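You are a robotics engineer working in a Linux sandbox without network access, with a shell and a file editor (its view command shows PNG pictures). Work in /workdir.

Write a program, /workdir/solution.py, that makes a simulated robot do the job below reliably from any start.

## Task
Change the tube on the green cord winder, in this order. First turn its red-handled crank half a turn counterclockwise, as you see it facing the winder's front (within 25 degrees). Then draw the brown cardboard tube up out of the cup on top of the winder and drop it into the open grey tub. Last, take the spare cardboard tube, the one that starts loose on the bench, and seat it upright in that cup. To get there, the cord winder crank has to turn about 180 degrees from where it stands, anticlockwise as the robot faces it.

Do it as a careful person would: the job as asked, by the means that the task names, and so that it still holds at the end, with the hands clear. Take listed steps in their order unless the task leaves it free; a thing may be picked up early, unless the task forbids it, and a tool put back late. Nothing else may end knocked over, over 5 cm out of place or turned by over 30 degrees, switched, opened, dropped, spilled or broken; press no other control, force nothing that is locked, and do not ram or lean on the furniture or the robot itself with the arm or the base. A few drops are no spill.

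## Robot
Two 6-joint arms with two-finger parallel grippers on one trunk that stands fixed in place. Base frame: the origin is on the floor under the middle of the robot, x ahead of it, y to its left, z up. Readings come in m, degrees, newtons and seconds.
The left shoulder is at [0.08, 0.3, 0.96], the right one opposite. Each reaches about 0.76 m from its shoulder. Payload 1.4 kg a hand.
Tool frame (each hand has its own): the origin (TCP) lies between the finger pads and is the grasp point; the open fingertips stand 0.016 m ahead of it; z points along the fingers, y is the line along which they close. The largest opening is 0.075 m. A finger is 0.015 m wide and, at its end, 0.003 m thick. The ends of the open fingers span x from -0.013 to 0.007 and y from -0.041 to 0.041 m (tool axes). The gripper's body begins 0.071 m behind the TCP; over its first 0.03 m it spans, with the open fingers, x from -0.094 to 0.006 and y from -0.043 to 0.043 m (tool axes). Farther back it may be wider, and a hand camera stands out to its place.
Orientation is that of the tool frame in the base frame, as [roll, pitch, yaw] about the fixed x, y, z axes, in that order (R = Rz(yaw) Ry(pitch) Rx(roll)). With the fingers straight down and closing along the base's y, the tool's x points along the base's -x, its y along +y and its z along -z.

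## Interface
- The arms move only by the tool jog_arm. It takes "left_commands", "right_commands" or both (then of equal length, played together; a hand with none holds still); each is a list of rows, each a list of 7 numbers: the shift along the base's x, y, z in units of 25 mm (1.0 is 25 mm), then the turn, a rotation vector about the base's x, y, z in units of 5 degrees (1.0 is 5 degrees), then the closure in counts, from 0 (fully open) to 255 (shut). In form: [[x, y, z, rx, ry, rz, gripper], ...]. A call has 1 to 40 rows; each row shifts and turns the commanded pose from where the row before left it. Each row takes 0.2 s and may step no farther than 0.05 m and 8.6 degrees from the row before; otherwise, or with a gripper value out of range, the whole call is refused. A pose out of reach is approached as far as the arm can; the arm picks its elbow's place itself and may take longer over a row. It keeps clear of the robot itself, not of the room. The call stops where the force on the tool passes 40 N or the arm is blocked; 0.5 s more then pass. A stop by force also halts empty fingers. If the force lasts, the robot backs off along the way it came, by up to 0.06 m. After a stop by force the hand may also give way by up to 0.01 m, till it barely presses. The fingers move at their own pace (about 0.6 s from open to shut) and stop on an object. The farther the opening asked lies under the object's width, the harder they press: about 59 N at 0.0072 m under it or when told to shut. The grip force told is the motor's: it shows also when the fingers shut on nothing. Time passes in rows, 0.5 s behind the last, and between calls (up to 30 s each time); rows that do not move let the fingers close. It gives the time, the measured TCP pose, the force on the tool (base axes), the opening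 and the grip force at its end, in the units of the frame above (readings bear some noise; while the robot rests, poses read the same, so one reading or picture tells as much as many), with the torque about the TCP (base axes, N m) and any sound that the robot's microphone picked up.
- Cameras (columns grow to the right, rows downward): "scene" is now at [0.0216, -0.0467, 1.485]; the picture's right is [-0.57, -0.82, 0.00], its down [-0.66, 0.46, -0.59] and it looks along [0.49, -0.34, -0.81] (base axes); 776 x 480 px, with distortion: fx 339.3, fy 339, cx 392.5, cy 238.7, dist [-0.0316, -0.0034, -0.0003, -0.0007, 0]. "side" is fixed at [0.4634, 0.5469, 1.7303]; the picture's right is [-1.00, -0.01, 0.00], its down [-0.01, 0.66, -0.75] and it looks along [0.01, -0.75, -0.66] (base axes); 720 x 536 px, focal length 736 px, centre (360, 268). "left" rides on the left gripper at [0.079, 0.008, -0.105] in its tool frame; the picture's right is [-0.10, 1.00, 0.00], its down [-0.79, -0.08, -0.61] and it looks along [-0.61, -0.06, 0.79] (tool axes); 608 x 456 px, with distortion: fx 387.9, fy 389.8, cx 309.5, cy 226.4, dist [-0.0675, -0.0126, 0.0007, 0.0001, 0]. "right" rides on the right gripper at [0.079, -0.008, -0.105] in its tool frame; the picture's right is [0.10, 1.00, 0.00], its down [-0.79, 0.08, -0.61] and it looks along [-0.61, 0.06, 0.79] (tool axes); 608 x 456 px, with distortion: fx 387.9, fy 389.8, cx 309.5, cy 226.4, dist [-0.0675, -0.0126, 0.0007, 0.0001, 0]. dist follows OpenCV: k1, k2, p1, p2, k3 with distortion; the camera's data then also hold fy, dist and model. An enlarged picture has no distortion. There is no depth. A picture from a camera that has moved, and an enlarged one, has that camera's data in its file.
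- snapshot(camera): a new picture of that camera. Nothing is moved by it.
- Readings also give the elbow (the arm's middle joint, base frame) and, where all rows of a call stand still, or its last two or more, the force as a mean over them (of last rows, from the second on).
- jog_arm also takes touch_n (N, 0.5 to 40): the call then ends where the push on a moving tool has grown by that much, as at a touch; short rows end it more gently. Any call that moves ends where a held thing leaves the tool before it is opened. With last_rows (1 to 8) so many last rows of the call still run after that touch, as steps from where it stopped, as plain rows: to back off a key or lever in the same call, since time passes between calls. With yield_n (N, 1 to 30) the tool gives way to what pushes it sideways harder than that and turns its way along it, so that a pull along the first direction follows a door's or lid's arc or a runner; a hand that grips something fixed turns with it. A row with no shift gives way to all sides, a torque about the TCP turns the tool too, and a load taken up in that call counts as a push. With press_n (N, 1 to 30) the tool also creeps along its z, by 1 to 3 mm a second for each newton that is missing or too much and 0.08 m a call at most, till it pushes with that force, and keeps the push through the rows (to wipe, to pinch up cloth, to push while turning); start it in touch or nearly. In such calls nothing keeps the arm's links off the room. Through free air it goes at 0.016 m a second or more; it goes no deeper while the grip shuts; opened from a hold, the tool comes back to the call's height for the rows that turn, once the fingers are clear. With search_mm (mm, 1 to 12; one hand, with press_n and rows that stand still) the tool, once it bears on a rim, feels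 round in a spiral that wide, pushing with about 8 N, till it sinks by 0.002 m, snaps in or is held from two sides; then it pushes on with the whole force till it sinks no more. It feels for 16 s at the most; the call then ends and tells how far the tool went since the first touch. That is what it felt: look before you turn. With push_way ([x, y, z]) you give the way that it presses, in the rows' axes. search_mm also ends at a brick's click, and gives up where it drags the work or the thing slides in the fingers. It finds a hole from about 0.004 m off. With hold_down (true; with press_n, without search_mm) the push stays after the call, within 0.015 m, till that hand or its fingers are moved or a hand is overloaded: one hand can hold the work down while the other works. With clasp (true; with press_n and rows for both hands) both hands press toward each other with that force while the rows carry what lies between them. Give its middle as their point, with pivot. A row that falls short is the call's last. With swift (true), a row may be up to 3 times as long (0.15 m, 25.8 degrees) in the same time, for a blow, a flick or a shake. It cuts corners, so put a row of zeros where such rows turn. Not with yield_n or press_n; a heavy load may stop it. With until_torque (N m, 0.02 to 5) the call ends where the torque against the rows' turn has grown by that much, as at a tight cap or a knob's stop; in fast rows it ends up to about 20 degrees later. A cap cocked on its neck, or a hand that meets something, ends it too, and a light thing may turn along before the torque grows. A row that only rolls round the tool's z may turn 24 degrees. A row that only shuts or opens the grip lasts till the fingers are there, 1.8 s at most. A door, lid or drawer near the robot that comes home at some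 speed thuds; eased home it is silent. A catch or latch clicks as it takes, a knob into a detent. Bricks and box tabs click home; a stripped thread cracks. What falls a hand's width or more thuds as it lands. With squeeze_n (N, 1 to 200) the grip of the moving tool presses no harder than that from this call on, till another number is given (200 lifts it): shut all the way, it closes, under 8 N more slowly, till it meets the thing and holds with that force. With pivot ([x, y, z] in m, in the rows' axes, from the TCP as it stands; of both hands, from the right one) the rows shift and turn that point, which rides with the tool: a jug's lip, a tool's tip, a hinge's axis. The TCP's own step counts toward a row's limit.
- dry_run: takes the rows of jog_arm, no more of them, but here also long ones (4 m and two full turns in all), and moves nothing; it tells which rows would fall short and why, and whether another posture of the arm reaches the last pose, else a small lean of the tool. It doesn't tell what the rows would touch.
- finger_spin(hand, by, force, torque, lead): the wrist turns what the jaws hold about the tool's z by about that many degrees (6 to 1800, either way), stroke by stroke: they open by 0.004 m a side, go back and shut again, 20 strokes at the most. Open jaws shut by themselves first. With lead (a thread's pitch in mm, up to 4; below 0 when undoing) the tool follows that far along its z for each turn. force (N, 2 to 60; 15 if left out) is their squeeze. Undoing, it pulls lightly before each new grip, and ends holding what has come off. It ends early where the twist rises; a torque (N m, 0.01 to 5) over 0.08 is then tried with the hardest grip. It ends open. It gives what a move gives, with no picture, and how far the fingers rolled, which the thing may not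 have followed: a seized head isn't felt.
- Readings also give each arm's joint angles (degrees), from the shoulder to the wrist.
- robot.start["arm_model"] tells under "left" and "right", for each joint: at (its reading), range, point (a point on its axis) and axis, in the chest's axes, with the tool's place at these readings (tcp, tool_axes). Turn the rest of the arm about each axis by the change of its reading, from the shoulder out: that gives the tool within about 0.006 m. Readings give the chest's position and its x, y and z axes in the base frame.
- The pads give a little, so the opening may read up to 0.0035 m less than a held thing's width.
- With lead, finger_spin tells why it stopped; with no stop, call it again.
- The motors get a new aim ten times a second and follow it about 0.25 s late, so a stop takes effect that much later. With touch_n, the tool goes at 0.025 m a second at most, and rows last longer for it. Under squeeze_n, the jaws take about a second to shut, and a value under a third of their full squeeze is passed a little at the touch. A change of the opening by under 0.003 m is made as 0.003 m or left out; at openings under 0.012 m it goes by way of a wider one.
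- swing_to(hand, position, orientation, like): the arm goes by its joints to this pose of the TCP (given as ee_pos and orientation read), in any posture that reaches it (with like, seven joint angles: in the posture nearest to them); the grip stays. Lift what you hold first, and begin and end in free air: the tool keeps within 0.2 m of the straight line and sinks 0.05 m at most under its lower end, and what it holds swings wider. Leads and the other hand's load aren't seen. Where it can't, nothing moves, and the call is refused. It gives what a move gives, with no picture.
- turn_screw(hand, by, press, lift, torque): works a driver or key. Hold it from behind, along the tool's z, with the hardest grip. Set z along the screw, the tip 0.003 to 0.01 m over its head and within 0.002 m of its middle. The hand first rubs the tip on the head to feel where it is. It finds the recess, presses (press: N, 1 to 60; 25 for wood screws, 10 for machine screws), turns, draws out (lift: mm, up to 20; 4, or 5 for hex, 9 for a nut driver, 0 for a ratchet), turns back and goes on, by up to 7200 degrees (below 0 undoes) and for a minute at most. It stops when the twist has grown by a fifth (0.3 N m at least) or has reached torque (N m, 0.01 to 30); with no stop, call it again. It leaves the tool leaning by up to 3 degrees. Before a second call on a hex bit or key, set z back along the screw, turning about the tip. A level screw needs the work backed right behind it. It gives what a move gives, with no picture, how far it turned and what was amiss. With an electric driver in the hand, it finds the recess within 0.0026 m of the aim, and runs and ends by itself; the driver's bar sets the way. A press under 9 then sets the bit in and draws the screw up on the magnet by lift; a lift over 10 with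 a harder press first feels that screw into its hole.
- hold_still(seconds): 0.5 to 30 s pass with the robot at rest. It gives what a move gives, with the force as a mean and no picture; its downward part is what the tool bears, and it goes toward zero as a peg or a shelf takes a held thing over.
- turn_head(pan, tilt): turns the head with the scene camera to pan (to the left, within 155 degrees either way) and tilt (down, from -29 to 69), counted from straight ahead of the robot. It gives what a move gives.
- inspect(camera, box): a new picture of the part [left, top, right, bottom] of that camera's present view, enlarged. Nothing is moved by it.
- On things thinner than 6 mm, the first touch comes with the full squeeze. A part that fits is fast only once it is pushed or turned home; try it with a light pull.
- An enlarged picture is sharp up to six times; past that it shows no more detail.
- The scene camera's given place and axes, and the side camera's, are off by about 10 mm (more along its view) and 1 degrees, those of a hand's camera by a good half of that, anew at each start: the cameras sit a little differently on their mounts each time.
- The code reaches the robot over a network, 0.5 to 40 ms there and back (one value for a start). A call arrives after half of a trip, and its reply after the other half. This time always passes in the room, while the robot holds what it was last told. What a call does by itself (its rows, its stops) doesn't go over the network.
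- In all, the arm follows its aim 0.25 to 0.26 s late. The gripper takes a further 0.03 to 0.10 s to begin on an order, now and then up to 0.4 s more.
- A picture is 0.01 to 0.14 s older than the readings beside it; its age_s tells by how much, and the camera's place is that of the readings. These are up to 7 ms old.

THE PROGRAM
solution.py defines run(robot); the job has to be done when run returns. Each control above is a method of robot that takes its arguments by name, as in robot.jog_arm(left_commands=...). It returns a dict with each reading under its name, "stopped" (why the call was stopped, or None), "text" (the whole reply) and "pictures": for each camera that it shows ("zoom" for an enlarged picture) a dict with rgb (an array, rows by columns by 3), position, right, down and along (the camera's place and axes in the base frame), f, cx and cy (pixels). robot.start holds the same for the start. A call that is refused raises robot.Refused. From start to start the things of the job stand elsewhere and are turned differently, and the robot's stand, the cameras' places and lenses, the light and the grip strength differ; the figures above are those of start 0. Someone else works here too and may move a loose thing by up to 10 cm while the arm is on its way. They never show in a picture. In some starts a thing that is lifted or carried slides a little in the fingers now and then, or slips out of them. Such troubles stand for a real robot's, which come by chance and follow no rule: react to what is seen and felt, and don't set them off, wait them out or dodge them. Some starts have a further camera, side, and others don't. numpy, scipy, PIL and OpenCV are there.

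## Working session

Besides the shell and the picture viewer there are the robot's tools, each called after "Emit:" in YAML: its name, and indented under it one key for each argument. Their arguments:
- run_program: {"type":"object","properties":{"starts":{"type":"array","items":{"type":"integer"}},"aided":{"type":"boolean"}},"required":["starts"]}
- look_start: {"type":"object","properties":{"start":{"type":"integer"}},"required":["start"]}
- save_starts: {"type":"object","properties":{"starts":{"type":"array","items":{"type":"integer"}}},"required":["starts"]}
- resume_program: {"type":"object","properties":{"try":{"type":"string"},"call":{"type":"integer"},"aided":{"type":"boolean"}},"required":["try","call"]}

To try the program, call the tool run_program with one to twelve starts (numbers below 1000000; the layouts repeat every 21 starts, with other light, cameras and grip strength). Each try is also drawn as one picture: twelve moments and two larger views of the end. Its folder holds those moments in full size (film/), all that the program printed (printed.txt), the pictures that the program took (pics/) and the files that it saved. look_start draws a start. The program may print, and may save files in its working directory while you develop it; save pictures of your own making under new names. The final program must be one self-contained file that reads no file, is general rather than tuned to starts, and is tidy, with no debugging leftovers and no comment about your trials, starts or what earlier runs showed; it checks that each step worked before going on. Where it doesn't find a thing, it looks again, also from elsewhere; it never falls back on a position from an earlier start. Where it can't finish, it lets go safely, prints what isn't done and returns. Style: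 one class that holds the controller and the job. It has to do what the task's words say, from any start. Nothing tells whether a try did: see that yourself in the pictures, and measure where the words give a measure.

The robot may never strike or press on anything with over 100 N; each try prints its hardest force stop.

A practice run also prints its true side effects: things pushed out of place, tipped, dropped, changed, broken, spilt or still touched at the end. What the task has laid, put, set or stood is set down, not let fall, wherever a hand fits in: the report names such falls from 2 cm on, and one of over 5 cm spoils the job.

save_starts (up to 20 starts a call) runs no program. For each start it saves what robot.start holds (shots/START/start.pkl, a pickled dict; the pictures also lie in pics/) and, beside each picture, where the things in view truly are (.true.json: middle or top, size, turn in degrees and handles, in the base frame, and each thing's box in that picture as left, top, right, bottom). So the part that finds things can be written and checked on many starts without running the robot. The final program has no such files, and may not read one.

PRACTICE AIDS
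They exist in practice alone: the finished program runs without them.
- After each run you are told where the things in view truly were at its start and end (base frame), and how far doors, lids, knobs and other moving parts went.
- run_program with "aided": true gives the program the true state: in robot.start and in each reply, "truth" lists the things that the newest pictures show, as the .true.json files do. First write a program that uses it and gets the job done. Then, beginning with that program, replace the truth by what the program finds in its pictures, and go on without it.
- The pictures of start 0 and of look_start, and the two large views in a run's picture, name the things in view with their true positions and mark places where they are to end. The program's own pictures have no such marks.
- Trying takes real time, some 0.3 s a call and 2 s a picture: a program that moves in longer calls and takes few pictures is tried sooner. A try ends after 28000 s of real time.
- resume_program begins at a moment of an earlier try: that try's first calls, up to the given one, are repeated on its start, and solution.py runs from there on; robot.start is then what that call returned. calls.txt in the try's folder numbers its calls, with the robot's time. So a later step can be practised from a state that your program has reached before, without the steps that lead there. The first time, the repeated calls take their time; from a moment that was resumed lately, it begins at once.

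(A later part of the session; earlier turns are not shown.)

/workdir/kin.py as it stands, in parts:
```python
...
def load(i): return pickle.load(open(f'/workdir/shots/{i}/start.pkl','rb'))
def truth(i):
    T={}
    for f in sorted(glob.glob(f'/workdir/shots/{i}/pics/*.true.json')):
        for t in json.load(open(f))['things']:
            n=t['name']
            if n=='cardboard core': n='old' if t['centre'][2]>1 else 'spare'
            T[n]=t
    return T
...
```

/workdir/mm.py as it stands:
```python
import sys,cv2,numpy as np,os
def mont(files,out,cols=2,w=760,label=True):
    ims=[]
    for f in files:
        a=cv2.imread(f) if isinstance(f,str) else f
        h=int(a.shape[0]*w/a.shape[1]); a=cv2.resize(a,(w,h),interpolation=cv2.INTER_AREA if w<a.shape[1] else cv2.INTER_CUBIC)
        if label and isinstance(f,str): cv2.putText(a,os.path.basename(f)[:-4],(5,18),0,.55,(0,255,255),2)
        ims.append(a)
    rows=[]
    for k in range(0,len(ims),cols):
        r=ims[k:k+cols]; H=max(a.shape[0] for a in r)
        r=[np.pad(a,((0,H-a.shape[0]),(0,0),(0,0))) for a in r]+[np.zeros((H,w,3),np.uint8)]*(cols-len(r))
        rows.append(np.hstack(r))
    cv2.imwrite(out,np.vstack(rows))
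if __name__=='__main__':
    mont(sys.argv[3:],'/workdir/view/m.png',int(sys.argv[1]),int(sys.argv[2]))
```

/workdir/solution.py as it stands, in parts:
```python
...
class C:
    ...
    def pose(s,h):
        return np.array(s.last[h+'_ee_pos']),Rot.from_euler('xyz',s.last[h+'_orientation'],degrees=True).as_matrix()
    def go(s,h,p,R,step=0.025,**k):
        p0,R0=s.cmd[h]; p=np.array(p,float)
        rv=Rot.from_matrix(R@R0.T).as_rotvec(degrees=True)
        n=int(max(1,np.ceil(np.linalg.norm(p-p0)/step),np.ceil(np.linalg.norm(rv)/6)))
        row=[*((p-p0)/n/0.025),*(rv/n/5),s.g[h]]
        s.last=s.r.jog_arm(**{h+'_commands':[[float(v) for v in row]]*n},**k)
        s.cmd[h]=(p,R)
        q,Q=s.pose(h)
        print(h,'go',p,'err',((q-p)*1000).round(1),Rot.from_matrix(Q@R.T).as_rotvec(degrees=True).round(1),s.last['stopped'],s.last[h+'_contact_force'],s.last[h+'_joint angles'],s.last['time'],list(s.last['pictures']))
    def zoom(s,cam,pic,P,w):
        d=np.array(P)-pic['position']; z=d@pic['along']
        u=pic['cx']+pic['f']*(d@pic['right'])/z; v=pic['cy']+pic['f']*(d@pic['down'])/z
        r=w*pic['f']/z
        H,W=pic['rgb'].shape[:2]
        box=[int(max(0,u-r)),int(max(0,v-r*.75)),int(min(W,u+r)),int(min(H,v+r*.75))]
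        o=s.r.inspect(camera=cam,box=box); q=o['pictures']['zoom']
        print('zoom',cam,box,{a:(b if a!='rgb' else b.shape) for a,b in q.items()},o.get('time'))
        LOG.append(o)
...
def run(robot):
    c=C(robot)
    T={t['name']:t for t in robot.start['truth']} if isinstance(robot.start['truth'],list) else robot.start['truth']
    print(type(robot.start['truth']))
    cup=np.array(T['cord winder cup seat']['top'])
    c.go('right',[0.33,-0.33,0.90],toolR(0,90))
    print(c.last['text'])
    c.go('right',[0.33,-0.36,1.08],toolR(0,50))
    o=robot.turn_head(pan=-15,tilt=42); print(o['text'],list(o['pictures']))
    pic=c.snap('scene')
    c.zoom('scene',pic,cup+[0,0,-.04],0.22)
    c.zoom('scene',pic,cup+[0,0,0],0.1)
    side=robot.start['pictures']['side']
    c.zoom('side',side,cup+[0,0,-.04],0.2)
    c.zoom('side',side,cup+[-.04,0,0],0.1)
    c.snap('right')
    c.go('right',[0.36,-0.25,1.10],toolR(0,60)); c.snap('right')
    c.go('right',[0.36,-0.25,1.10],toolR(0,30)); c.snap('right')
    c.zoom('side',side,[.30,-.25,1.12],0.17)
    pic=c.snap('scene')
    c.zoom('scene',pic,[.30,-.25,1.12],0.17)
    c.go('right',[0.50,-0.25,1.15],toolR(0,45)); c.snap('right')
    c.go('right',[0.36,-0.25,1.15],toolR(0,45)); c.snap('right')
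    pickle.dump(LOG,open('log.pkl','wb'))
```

```bash
cd /workdir; cat > explore_base.py <<'E'
import numpy as np, pickle
from scipy.spatial.transform import Rotation as Rot
def toolR(heading,dip,roll=0):
    h,d=np.radians([heading,dip])
    z=np.array([np.cos(h)*np.cos(d),np.sin(h)*np.cos(d),-np.sin(d)])
    y=np.array([-np.sin(h),np.cos(h),0])
    return np.column_stack([np.cross(y,z),y,z])@Rot.from_euler('z',roll,degrees=True).as_matrix()
LOG=[]
def things(o):
    T={}
    for t in o.get('truth',[]):
        n=t['name']
        if 'key' in n: continue
        if n=='cardboard core': n='tube%d'%sum(k.startswith('tube') for k in T)
        T[n]=t
    return T
class C:
    def __init__(s,robot):
        s.r=robot; s.last=robot.start
        s.cmd={h:s.pose(h) for h in('left','right')}; s.g={'left':0,'right':0}
    def pose(s,h):
        return np.array(s.last[h+'_ee_pos']),Rot.from_euler('xyz',s.last[h+'_orientation'],degrees=True).as_matrix()
    def rep(s,h,what):
        p,R=s.cmd[h]; q,Q=s.pose(h); L=s.last
        print(h[0],what,p.round(3),'err',((q-p)*1000).round(1),Rot.from_matrix(Q@R.T).as_rotvec(degrees=True).round(1),L['stopped'],'F',L[h+'_contact_force'],'gap',L[h+'_finger_gap'],L[h+'_grasp_force'],'t',L['time'],[l for l in L['text'].split('\n') if not l.startswith(('left','right','chest','head','time'))])
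    def path(s,h,poses,step=0.025,**k):
        rows=[]
        for p,R in poses:
            p0,R0=s.cmd[h]; p=np.array(p,float)
            rv=Rot.from_matrix(R@R0.T).as_rotvec(degrees=True)
            n=int(max(1,np.ceil(np.linalg.norm(p-p0)/step),np.ceil(np.linalg.norm(rv)/6)))
            rows+=[[float(v) for v in [*((p-p0)/n/0.025),*(rv/n/5),s.g[h]]]]*n
            s.cmd[h]=(p,R)
        s.last=s.r.jog_arm(**{h+'_commands':rows},**k)
        s.rep(h,'go')
    def go(s,h,p,R,**k): s.path(h,[(p,R)],**k)
    def grip(s,h,g,**k):
        s.g[h]=g; s.last=s.r.jog_arm(**{h+'_commands':[[0,0,0,0,0,0,g]]*3},**k); s.rep(h,'grip')
    def zoom(s,cam,pic,P,w,tag=''):
        d=np.array(P)-pic['position']; z=d@pic['along']
        u=pic['cx']+pic['f']*(d@pic['right'])/z; v=pic['cy']+pic['f']*(d@pic['down'])/z
        r=w*pic['f']/z
        H,W=pic['rgb'].shape[:2]
        box=[int(max(0,u-r*W/H)),int(max(0,v-r)),int(min(W,u+r*W/H)),int(min(H,v+r))]
        try: o=s.r.inspect(camera=cam,box=box)
        except s.r.Refused as e: print(e); return
        s.log(tag,o['pictures']['zoom'],o); return o
    def log(s,tag,pic,o):
        LOG.append(dict(tag=tag,pic=pic,T=things(o),read={k:v for k,v in s.last.items() if k not in('pictures','truth')}))
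    def snap(s,cam,tag=''):
        o=s.r.snapshot(camera=cam); s.log(tag,o['pictures'][cam],o)
        print('  snap',tag,{k:(t.get('now') if 'now' in t else (t.get('centre'),t.get('tilt'))) for k,t in things(o).items() if k.startswith(('tube','cord winder c')) and 'seat' not in k})
        return o['pictures'][cam]
E
cat explore_base.py > solution.py; cat >> solution.py <<'E'
def run(robot):
    try: job(robot)
    finally: pickle.dump(LOG,open('log.pkl','wb'))
def job(robot):
    c=C(robot); T=things(robot.start); r='right'
    cup=np.array(T['cord winder cup seat']['top'])
    spare=[np.array(t['centre']) for k,t in T.items() if k.startswith('tube') and t['centre'][2]<1][0]
    tub=np.array(T['tag tub']['centre'])
    side=robot.start['pictures']['side']
    c.path(r,[([0.33,-0.33,0.90],toolR(0,90)),([0.33,-0.36,1.08],toolR(0,50))])
    pan=np.degrees(np.arctan2(cup[1]+.08,cup[0])); robot.turn_head(pan=pan,tilt=44)
    pic=c.snap('scene','survey')
    c.zoom('scene',pic,cup+[0,0.1,-.1],0.2,'survey_zoom')
    c.zoom('scene',pic,cup+[0,0,-.05],0.13,'winder_zoom')
    c.go(r,[cup[0]-.23,cup[1],1.08],toolR(0,60)); c.snap(r,'winder60')
    piv=cup+[-.105,0,-.05]; R=toolR(0,30)
    c.go(r,piv+[-.08,0,.062],R); c.snap(r,'handle_far')
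    c.go(r,piv+[0,0,.062],R,step=.012); c.snap(r,'handle_at')
    c.zoom('side',side,piv+[-.05,0,.04],0.14,'side_handle')
    c.grip(r,255,squeeze_n=20); c.snap(r,'handle_grip')
    for a0 in range(0,180,30):
        c.path(r,[(piv+.062*np.array([0,np.sin(a),np.cos(a)]),R) for a in np.radians(np.arange(a0+6,a0+31,6))])
        c.snap(r,'crank%d'%(a0+30))
    c.zoom('side',side,piv+[-.05,0,0],0.14,'side_handle_end')
    c.grip(r,80); c.snap(r,'handle_open')
    c.go(r,piv+[-.08,0,-.055],R,step=.012); c.snap(r,'handle_back')
    c.g[r]=0
    hd=np.degrees(np.arctan2(cup[1]+.3,cup[0]-.06)); R=toolR(hd,28); f=np.array([np.cos(np.radians(hd)),np.sin(np.radians(hd)),0])
    g=cup+[0,0,.055]
    c.path(r,[(piv+[-.08,0,.12],R),(g-.07*f,R)]); c.snap(r,'old_far')
    c.go(r,g,R,step=.012); c.snap(r,'old_at')
    c.grip(r,255,squeeze_n=10); c.snap(r,'old_grip')
    c.zoom('side',side,g+[-.05,0,0],0.14,'side_old')
    c.zoom('scene',pic,g+[0,0,0],0.13,'scene_old')
    c.go(r,g+[0,0,.033],R,step=.008); c.snap(r,'old_up')
    c.zoom('scene',pic,g+[0,0,0],0.13,'scene_old_up')
    c.go(r,g+[-.02,0,.045],R,step=.008)
    hd2=np.degrees(np.arctan2(tub[1]+.3,tub[0]-.06)); R2=toolR(hd2,28)
    c.go(r,[tub[0],tub[1],1.11],R2); c.snap(r,'tub_above')
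    c.go(r,[tub[0],tub[1],1.0],R2); c.snap(r,'tub_at')
    c.grip(r,0); c.snap(r,'tub_open')
    hd2=np.degrees(np.arctan2(spare[1]+.3,spare[0]-.06)); R2=toolR(hd2,28); f2=np.array([np.cos(np.radians(hd2)),np.sin(np.radians(hd2)),0])
    s=spare+[0,0,.02]
    c.path(r,[([tub[0],tub[1],1.08],R2),(s-.07*f2+[0,0,.14],R2)]); c.snap(r,'spare_above')
    c.go(r,s-.07*f2+[0,0,.01],R2); c.snap(r,'spare_far')
    c.go(r,s,R2,step=.012); c.snap(r,'spare_at')
    c.zoom('side',side,s+[-.05,0,0.02],0.14,'side_spare')
    c.grip(r,255,squeeze_n=10); c.snap(r,'spare_grip')
    c.go(r,s+[0,0,.2],R2); c.snap(r,'spare_up')
    c.go(r,g+[0,0,.04],R); c.snap(r,'seat_above')
    c.zoom('side',side,g+[-.05,0,0],0.14,'side_seat')
    c.go(r,g+[0,0,.015],R,step=.005); c.snap(r,'seat_half')
    c.go(r,g,R,step=.005); c.snap(r,'seat_at')
    c.grip(r,0); c.snap(r,'seat_open')
    c.go(r,g-.12*f,R,step=.012); c.snap(r,'seat_back')
    c.go(r,[0.33,-0.36,1.08],toolR(0,50))
    c.zoom('scene',pic,cup+[0,0.1,-.1],0.2,'end_zoom')
    c.zoom('scene',pic,cup+[0,0,-.05],0.13,'end_winder_zoom')
E
```

```text
(no output)
```

Emit:
run_program:
  starts: [0]
  aided: true

```text
start 0: the program ran to its end; ended at 70 s after 74 calls; force stops 0; side effects: none; picture: runs/004_start0/film.png
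truly, at the start (base frame, m): cord winder crank middle [0.511, -0.25, 0.997], turned to -0.0 degrees (shut 0.0, open 360.0); cardboard core middle [0.59, -0.25, 1.051], turned 180.0 degrees; tag tub middle [0.655, -0.072, 0.89], turned 109.0 degrees; cardboard core middle [0.548, -0.084, 0.895], turned -82.0 degrees; cord winder cup seat top [0.59, -0.25, 1.015], turned -90.0 degrees; cord winder cup middle [0.59, -0.25, 1.021], turned to -0.0 degrees (shut 0.0, open 360.0); bare screen middle [0.7, 0.3, 0.871], turned -90.0 degrees; cone of draw cord middle [0.716, -0.25, 0.933], turned -180.0 degrees; ticket printer clear key middle [0.699, -0.589, 0.928], slid to -0.0 (shut 0.0, open 0.002); ticket printer seven key middle [0.713, -0.589, 0.941], slid to -0.0 (shut 0.0, open 0.002); ticket printer zero key middle [0.699, -0.61, 0.928], slid to -0.0 (shut 0.0, open 0.002); ticket printer four key middle [0.727, -0.589, 0.954], slid to -0.0 (shut 0.0, open 0.002); ticket printer eight key middle [0.713, -0.61, 0.941], slid to -0.0 (shut 0.0, open 0.002); ticket printer ok key middle [0.699, -0.631, 0.928], slid to -0.0 (shut 0.0, open 0.002)
truly, at the end (base frame, m): cord winder crank middle [0.511, -0.239, 0.935], turned to -159.6 degrees (shut 0.0, open 360.0); cardboard core middle [0.641, -0.113, 0.899], turned 60.0 degrees; tag tub middle [0.655, -0.072, 0.89], turned 109.0 degrees; cardboard core middle [0.593, -0.252, 1.051], turned -101.0 degrees; cord winder cup seat top [0.59, -0.25, 1.015], turned 151.0 degrees; cord winder cup middle [0.59, -0.25, 1.021], turned to -478.7 degrees (shut 0.0, open 360.0); bare screen middle [0.7, 0.3, 0.871], turned -90.0 degrees; cone of draw cord middle [0.716, -0.25, 0.933], turned -180.0 degrees
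truly, parts that move: cord winder crank turns from 0 (shut) to 360 (open) degrees: -0 at the start, -159.6 to -0 on the way, -159.6 at the end; cord winder cup turns from 0 (shut) to 360 (open) degrees: -0 at the start, -478.7 to -0 on the way, -478.7 at the end; ticket printer clear key slides from 0 (shut) to 2 (open) mm: -0 at the start, -0 to -0 on the way, -0 at the end; ticket printer seven key slides from 0 (shut) to 2 (open) mm: -0 at the start, -0 to -0 on the way, -0 at the end; ticket printer zero key slides from 0 (shut) to 2 (open) mm: -0 at the start, -0 to -0 on the way, -0 at the end; ticket printer four key slides from 0 (shut) to 2 (open) mm: -0 at the start, -0 to -0 on the way, -0 at the end; ticket printer eight key slides from 0 (shut) to 2 (open) mm: -0 at the start, -0 to -0 on the way, -0 at the end; ticket printer ok key slides from 0 (shut) to 2 (open) mm: -0 at the start, -0 to -0 on the way, -0 at the end
r go [ 0.484 -0.112  0.925] err [-3.9 -7.5  5.1] [ 0.2 -0.3 -0.4] None F [-0.1, 0.2, 4.0] gap 0.0751 0.1 t 50.3 []
  snap spare_far {'cord winder crank': -159.6, 'tube0': ([0.641, -0.113, 0.899], 44), 'tube1': ([0.548, -0.084, 0.895], 0), 'cord winder cup': -478.7}
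r go [ 0.548 -0.084  0.915] err [-5.4 -7.3  2.9] [ 0.3 -0.5 -0.3] None F [-5.0, -1.2, 0.2] gap 0.0751 0.1 t 52.1 []
  snap spare_at {'cord winder crank': -159.6, 'tube0': ([0.641, -0.113, 0.899], 44), 'tube1': ([0.548, -0.084, 0.895], 0), 'cord winder cup': -478.7}
r grip [ 0.548 -0.084  0.915] err [-4.2 -7.7  3.8] [ 0.2 -0.4 -0.6] None F [-1.7, -0.7, 0.9] gap 0.0284 8.2 t 56.5 []
  snap spare_grip {'cord winder crank': -159.6, 'tube0': ([0.641, -0.113, 0.899], 44), 'tube1': ([0.549, -0.085, 0.896], 3), 'cord winder cup': -478.7}
r go [ 0.548 -0.084  1.115] err [-4.2 -8.6 -2.9] [ 0.   0.1 -0.6] None F [-4.7, -2.3, -5.7] gap 0.0284 8.4 t 58.7 []
  snap spare_up {'cord winder crank': -159.6, 'tube0': ([0.641, -0.113, 0.899], 44), 'tube1': ([0.548, -0.085, 1.088], 3), 'cord winder cup': -478.7}
r go [ 0.59 -0.25  1.11] err [-8.1 -7.3 -1.8] [-0.   0.4 -0.6] None F [-0.8, 1.0, 0.3] gap 0.0284 8.9 t 60.7 []
  snap seat_above {'cord winder crank': -159.6, 'tube0': ([0.641, -0.113, 0.899], 44), 'tube1': ([0.588, -0.253, 1.085], 3), 'cord winder cup': -478.7}
r go [ 0.59  -0.25   1.085] err [-5.2 -7.2  0.4] [-0.   0.3 -0.6] None F [4.6, 1.0, 3.6] gap 0.0284 8.7 t 62.5 []
  snap seat_half {'cord winder crank': -159.6, 'tube0': ([0.641, -0.113, 0.899], 44), 'tube1': ([0.592, -0.253, 1.062], 3), 'cord winder cup': -478.7}
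r go [ 0.59 -0.25  1.07] err [-1.7 -6.8  4. ] [ 0.1 -0.6 -0.6] None F [4.2, 0.8, 4.2] gap 0.0284 8.3 t 63.7 []
  snap seat_at {'cord winder crank': -159.6, 'tube0': ([0.641, -0.113, 0.899], 44), 'tube1': ([0.594, -0.253, 1.052], 3), 'cord winder cup': -478.7}
r grip [ 0.59 -0.25  1.07] err [-3.6 -6.9 -1.2] [ 0.   0.1 -0.5] None F [2.9, 1.1, 1.5] gap 0.0748 0.2 t 65.1 []
  snap seat_open {'cord winder crank': -159.6, 'tube0': ([0.641, -0.113, 0.899], 44), 'tube1': ([0.593, -0.252, 1.051], 0), 'cord winder cup': -478.7}
r go [ 0.471 -0.261  1.07 ] err [-1.2 -5.6  1.7] [ 0.1 -0.5 -0.6] None F [2.1, 0.4, -0.7] gap 0.0748 0.0 t 67.9 []
  snap seat_back {'cord winder crank': -159.6, 'tube0': ([0.641, -0.113, 0.899], 44), 'tube1': ([0.593, -0.252, 1.051], 0), 'cord winder cup': -478.7}
r go [ 0.33 -0.36  1.08] err [-4.2 -6.4 -3.7] [ 0.1  0.4 -0.6] None F [0.0, 1.7, -4.0] gap 0.0748 0.0 t 69.8 []
```

```bash
cd /workdir; head -48 runs/004_start0/printed.txt | cut -c1-220 | sed 's/cord winder //g'; cat > lv.py <<'E'
import pickle,sys,cv2,numpy as np
from mm import mont
L=pickle.load(open(sys.argv[1]+'/log.pkl','rb'))
cols,w=int(sys.argv[2]),int(sys.argv[3])
ims=[]
for t in sys.argv[4:]:
    for e in L:
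        if e['tag']==t:
            a=e['pic']['rgb'][...,::-1].copy()
            if a.shape[1]==608: a=a[::-1,::-1].copy()
            cv2.putText(a,t,(5,25),0,.9,(0,255,255),2); ims.append(a)
mont(ims,'view/m.png',cols,w)
E
python3 lv.py runs/004_start0 3 520 handle_far handle_at handle_grip crank90 crank180 handle_back old_far old_at old_grip old_up tub_above tub_at spare_above spare_far spare_at seat_above seat_half seat_at
```

```text
r go [ 0.33 -0.36  1.08] err [-0.6  1.1 -4.6] [ 0.3  0.7 -0. ] None F [-0.7, 2.9, -4.4] gap 0.0751 0.1 t 2.8 []
  snap survey {'crank': -0.0, 'tube0': ([0.59, -0.25, 1.051], 0), 'tube1': ([0.548, -0.084, 0.895], 0), 'cup': -0.0}
r go [ 0.36 -0.25  1.08] err [-1.1 -0.4 -1.9] [ 0.  -0.2  0.2] None F [-4.4, -1.4, -4.9] gap 0.0751 0.1 t 5.8 []
  snap winder60 {'crank': -0.0, 'tube0': ([0.59, -0.25, 1.051], 0), 'tube1': ([0.548, -0.084, 0.895], 0), 'cup': -0.0}
r go [ 0.405 -0.25   1.027] err [ 1.4  0.4 -0.4] [ 0.4  0.3 -0.1] None F [4.1, 1.7, 4.2] gap 0.0751 0.1 t 7.4 []
  snap handle_far {'crank': -0.0, 'tube0': ([0.59, -0.25, 1.051], 0), 'tube1': ([0.548, -0.084, 0.895], 0), 'cup': -0.0}
r go [ 0.485 -0.25   1.027] err [-4.2  0.5 -3.4] [ 0.1  0.7 -0.1] None F [-5.1, -0.1, -1.7] gap 0.0751 0.1 t 9.4 []
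  snap handle_at {'crank': -0.0, 'tube0': ([0.59, -0.25, 1.051], 0), 'tube1': ([0.548, -0.084, 0.895], 0), 'cup': -0.0}
r grip [ 0.485 -0.25   1.027] err [-2.5  0.1 -2.9] [-0.1  0.6 -0.1] None F [-2.3, -1.1, 0.5] gap 0.022 17.5 t 14.2 []
  snap handle_grip {'crank': -1.1, 'tube0': ([0.59, -0.25, 1.051], 0), 'tube1': ([0.548, -0.084, 0.895], 0), 'cup': -3.3}
r go [ 0.485 -0.219  1.019] err [ -2.6 -12.4   2.4] [-2.7  0.2 -0.8] None F [-1.8, -4.6, 1.1] gap 0.0217 16.0 t 15.8 []
  snap crank30 {'crank': -16.1, 'tube0': ([0.59, -0.25, 1.051], 0), 'tube1': ([0.548, -0.084, 0.895], 0), 'cup': -48.4}
r go [ 0.485 -0.196  0.996] err [-1.9 -8.6  5.2] [-2.7  0.1 -0.3] None F [0.2, -2.6, 4.5] gap 0.0215 17.1 t 17.6 []
  snap crank60 {'crank': -46.0, 'tube0': ([0.59, -0.25, 1.051], 0), 'tube1': ([0.548, -0.084, 0.895], 0), 'cup': -137.9}
r go [ 0.485 -0.188  0.965] err [-1.3 -3.7  7.7] [-1.7 -0.5  0.2] None F [-1.9, -2.5, 4.1] gap 0.0215 18.2 t 19.1 []
  snap crank90 {'crank': -71.4, 'tube0': ([0.59, -0.25, 1.051], 0), 'tube1': ([0.548, -0.084, 0.895], 0), 'cup': -214.3}
r go [ 0.485 -0.196  0.934] err [-0.3  5.9 10.9] [-0.4 -1.3  0.8] None F [-4.1, 2.5, 6.2] gap 0.0217 19.5 t 20.7 []
  snap crank120 {'crank': -92.9, 'tube0': ([0.59, -0.25, 1.051], 0), 'tube1': ([0.548, -0.084, 0.895], 0), 'cup': -278.8}
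r go [ 0.485 -0.219  0.911] err [ 0.7 24.6 13.8] [ 2.5 -1.9  3.4] None F [-4.0, 6.6, 3.8] gap 0.0223 22.0 t 22.3 []
  snap crank150 {'crank': -108.3, 'tube0': ([0.59, -0.25, 1.051], 0), 'tube1': ([0.548, -0.084, 0.895], 0), 'cup': -324.8}
r go [ 0.485 -0.25   0.903] err [ 1.  51.1  9.8] [ 6.4 -1.4  7.7] None F [2.3, 14.2, 0.6] gap 0.0241 18.0 t 24.4 []
  snap crank180 {'crank': -118.6, 'tube0': ([0.59, -0.25, 1.051], 0), 'tube1': ([0.548, -0.084, 0.895], 0), 'cup': -355.8}
r grip [ 0.485 -0.25   0.903] err [-2.2 18.5 -1.7] [2.5 0.6 3.3] None F [1.3, 3.2, -0.1] gap 0.0513 1.0 t 25.8 []
  snap handle_open {'crank': -145.7, 'tube0': ([0.59, -0.25, 1.051], 0), 'tube1': ([0.548, -0.084, 0.895], 0), 'cup': -437.0}
r go [ 0.405 -0.25   0.91 ] err [4.1 0.8 1.9] [ 0.1 -0.6  0.2] None F [3.2, -0.9, 0.2] gap 0.051 0.0 t 27.8 []
  snap handle_back {'crank': -159.6, 'tube0': ([0.59, -0.25, 1.051], 0), 'tube1': ([0.548, -0.084, 0.895], 0), 'cup': -478.7}
r go [ 0.52  -0.257  1.07 ] err [-4.7  1.2 -3. ] [ 0.2  0.5 -0.3] None F [-4.1, 1.0, -0.2] gap 0.0751 0.1 t 31.0 []
  snap old_far {'crank': -159.6, 'tube0': ([0.59, -0.25, 1.051], 0), 'tube1': ([0.548, -0.084, 0.895], 0), 'cup': -478.7}
r go [ 0.59 -0.25  1.07] err [-1.5  1.6  2.6] [ 0.3 -0.7 -0.4] None F [-7.6, -0.1, -4.3] gap 0.0751 0.0 t 32.7 []
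  snap old_at {'crank': -159.6, 'tube0': ([0.59, -0.25, 1.051], 0), 'tube1': ([0.548, -0.084, 0.895], 0), 'cup': -478.7}
r grip [ 0.59 -0.25  1.07] err [-1.1  0.8  2.1] [ 0.2 -0.2  0.1] None F [-1.1, 0.4, -0.1] gap 0.0293 11.1 t 36.9 []
  snap old_grip {'crank': -159.6, 'tube0': ([0.59, -0.248, 1.051], 2), 'tube1': ([0.548, -0.084, 0.895], 0), 'cup': -478.7}
r go [ 0.59  -0.25   1.103] err [-1.3  0.4  1.2] [ 0.2 -0.2  0.1] None F [-6.2, 0.2, -4.0] gap 0.0293 11.4 t 38.6 []
  snap old_up {'crank': -159.6, 'tube0': ([0.589, -0.248, 1.083], 2), 'tube1': ([0.548, -0.084, 0.895], 0), 'cup': -478.7}
r go [ 0.57  -0.25   1.115] err [3.9 0.7 0. ] [ 0.2 -0.2  0.3] None F [4.4, 0.7, 1.9] gap 0.0293 11.5 t 39.8 []
r go [ 0.655 -0.072  1.11 ] err [ -4.8 -10.   -6.2] [-0.4  1.  -1. ] None F [-0.6, 0.1, -0.5] gap 0.0293 10.5 t 42.0 []
  snap tub_above {'crank': -159.6, 'tube0': ([0.655, -0.079, 1.107], 2), 'tube1': ([0.548, -0.084, 0.895], 0), 'cup': -478.7}
r go [ 0.655 -0.072  1.   ] err [-6.7 -9.2  0.1] [-0.2  0.4 -1. ] None F [-0.9, 0.3, 0.3] gap 0.0293 10.9 t 43.6 []
  snap tub_at {'crank': -159.6, 'tube0': ([0.647, -0.081, 0.973], 3), 'tube1': ([0.548, -0.084, 0.895], 0), 'cup': -478.7}
r grip [ 0.655 -0.072  1.   ] err [ -8.9 -10.6  -5.4] [-0.4  1.1 -1. ] None F [-0.4, -0.1, 0.8] gap 0.0751 0.1 t 45.6 []
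  snap tub_open {'crank': -159.6, 'tube0': ([0.641, -0.113, 0.899], 44), 'tube1': ([0.548, -0.084, 0.895], 0), 'cup': -478.7}
r go [ 0.484 -0.112  1.055] err [-3.1 -7.  -1.5] [-0.2  0.5 -0.3] None F [6.1, 2.1, 2.5] gap 0.0751 0.1 t 48.5 []
  snap spare_above {'crank': -159.6, 'tube0': ([0.641, -0.113, 0.899], 44), 'tube1': ([0.548, -0.084, 0.895], 0), 'cup': -478.7}
r go [ 0.484 -0.112  0.925] err [-3.9 -7.5  5.1] [ 0.2 -0.3 -0.4] None F [-0.1, 0.2, 4.0] gap 0.0751 0.1 t 50.3 []
  snap spare_far {'crank': -159.6, 'tube0': ([0.641, -0.113, 0.899], 44), 'tube1': ([0.548, -0.084, 0.895], 0), 'cup': -478.7}
r go [ 0.548 -0.084  0.915] err [-5.4 -7.3  2.9] [ 0.3 -0.5 -0.3] None F [-5.0, -1.2, 0.2] gap 0.0751 0.1 t 52.1 []
  snap spare_at {'crank': -159.6, 'tube0': ([0.641, -0.113, 0.899], 44), 'tube1': ([0.548, -0.084, 0.895], 0), 'cup': -478.7}
r grip [ 0.548 -0.084  0.915] err [-4.2 -7.7  3.8] [ 0.2 -0.4 -0.6] None F [-1.7, -0.7, 0.9] gap 0.0284 8.2 t 56.5 []
```

View /workdir/view/m.png

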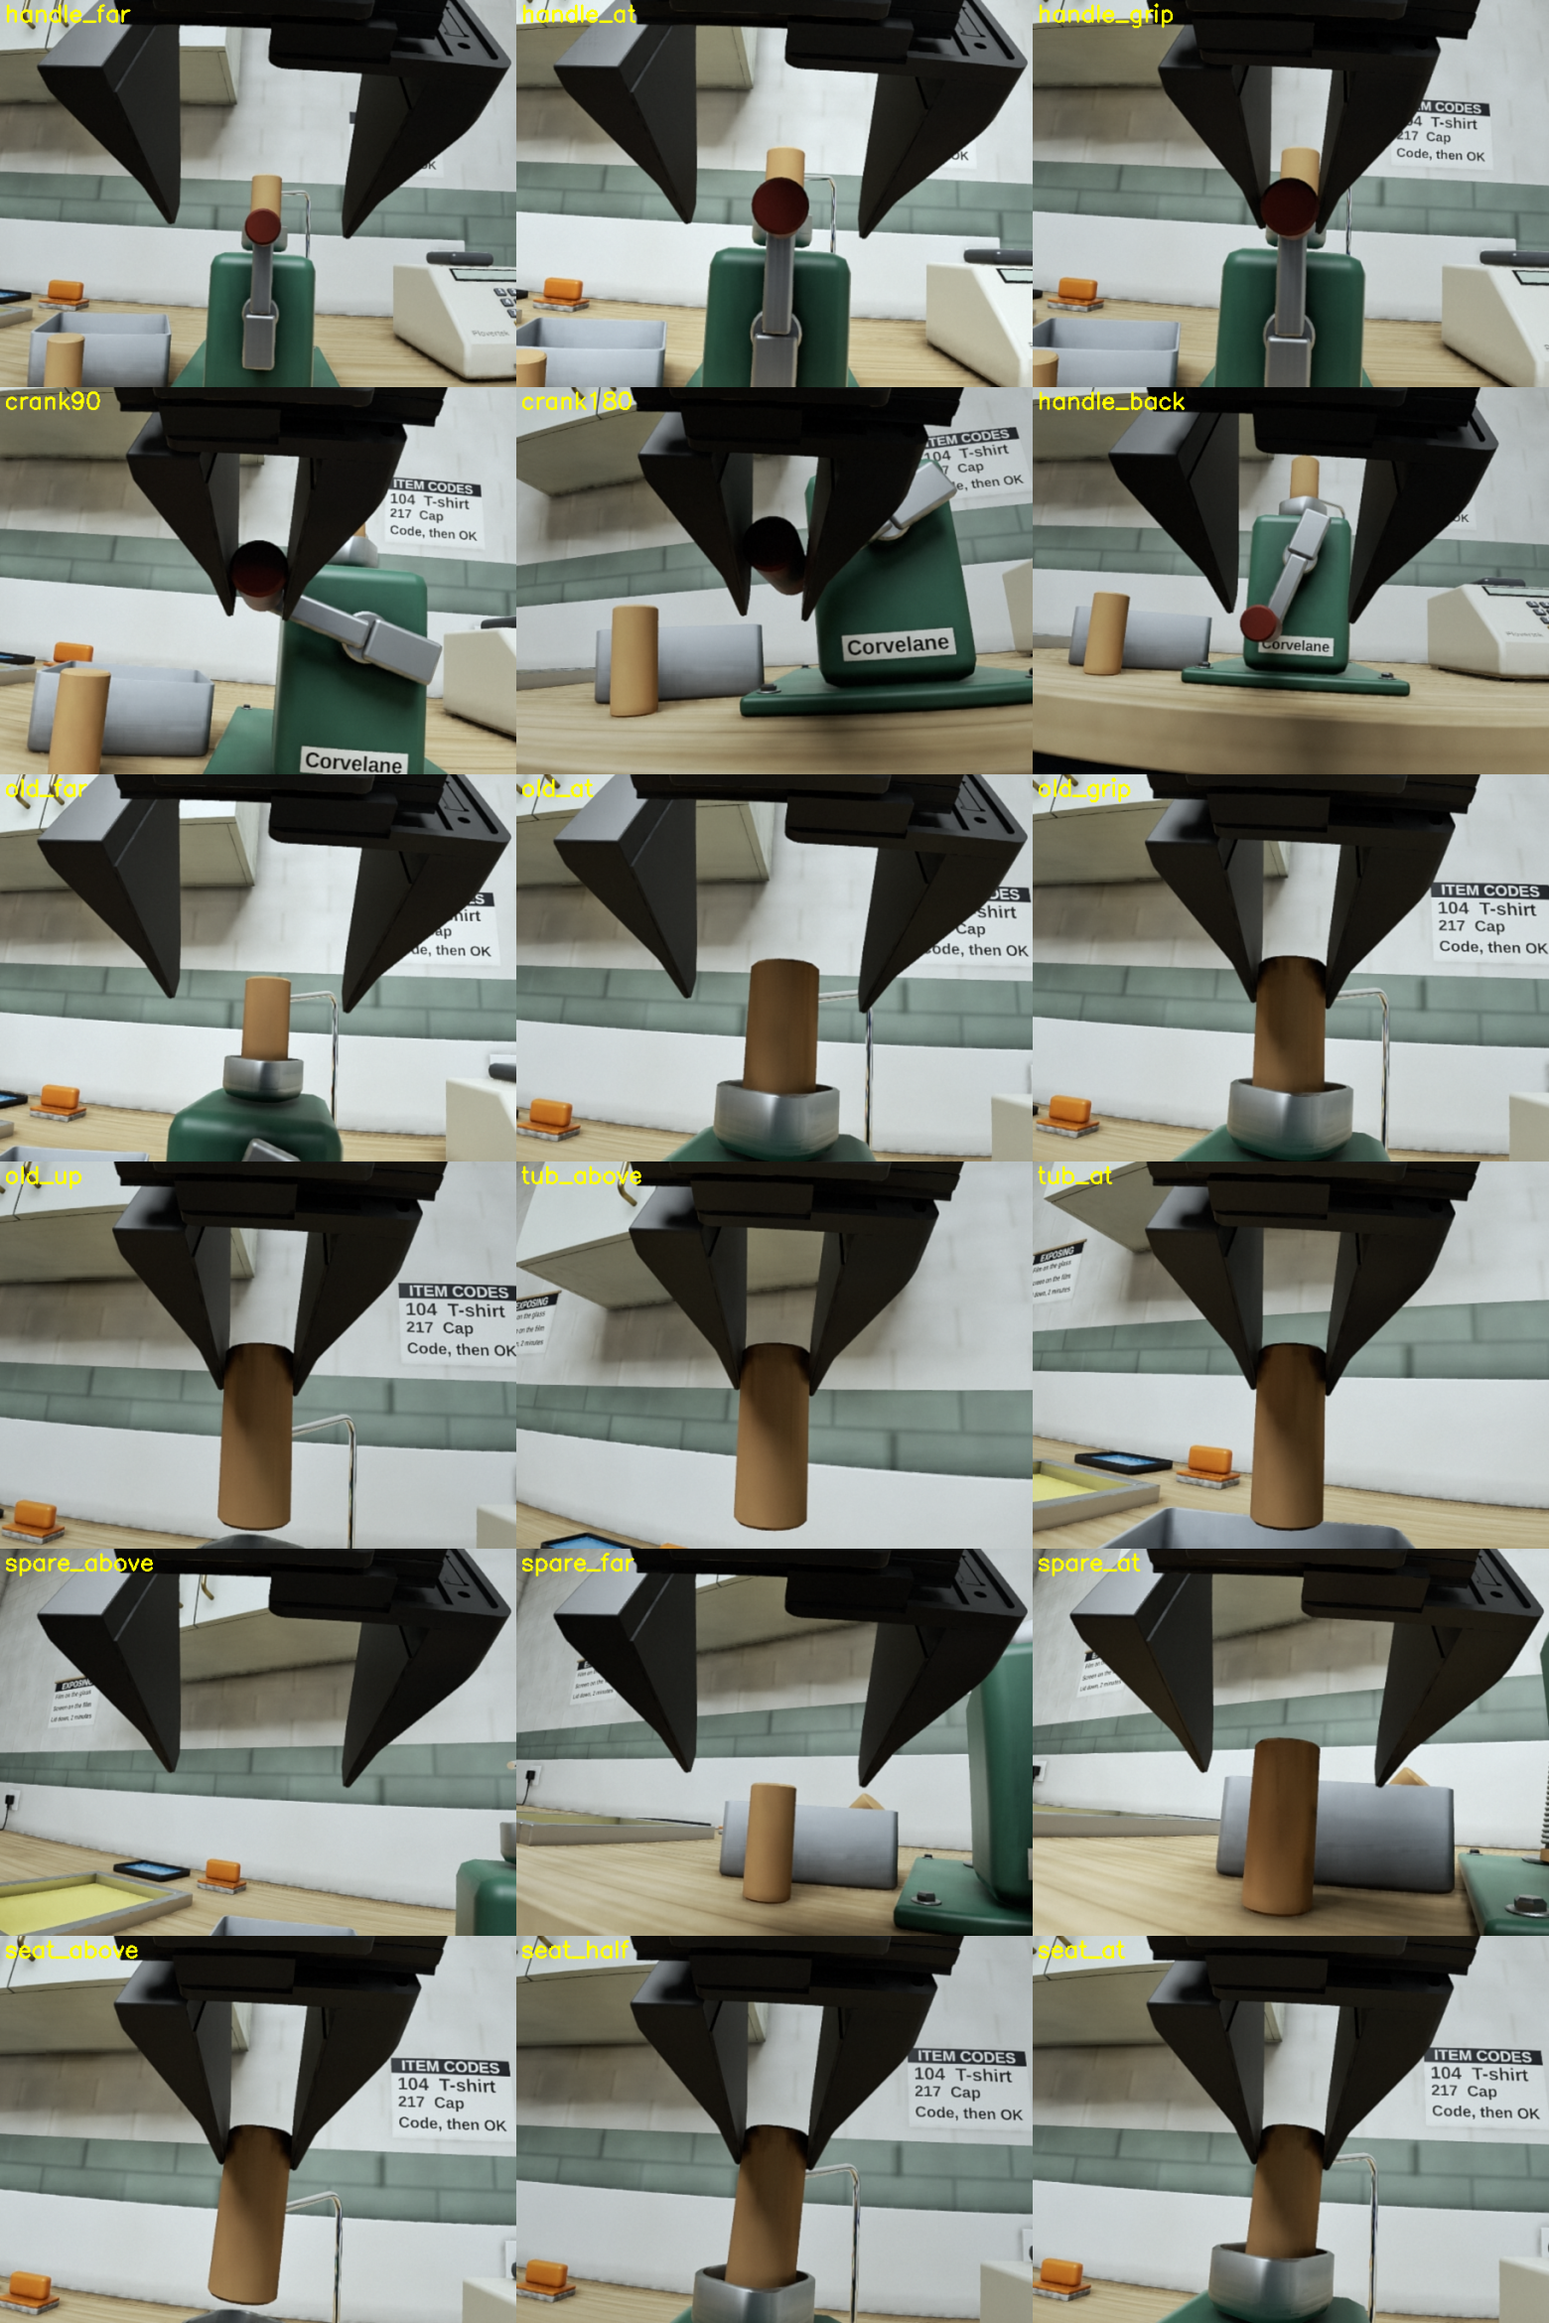

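```bash
cd /workdir; python3 lv.py runs/004_start0 2 720 scene_old_up side_seat side_handle side_spare side_handle_end end_zoom
```

```text
(no output)
```

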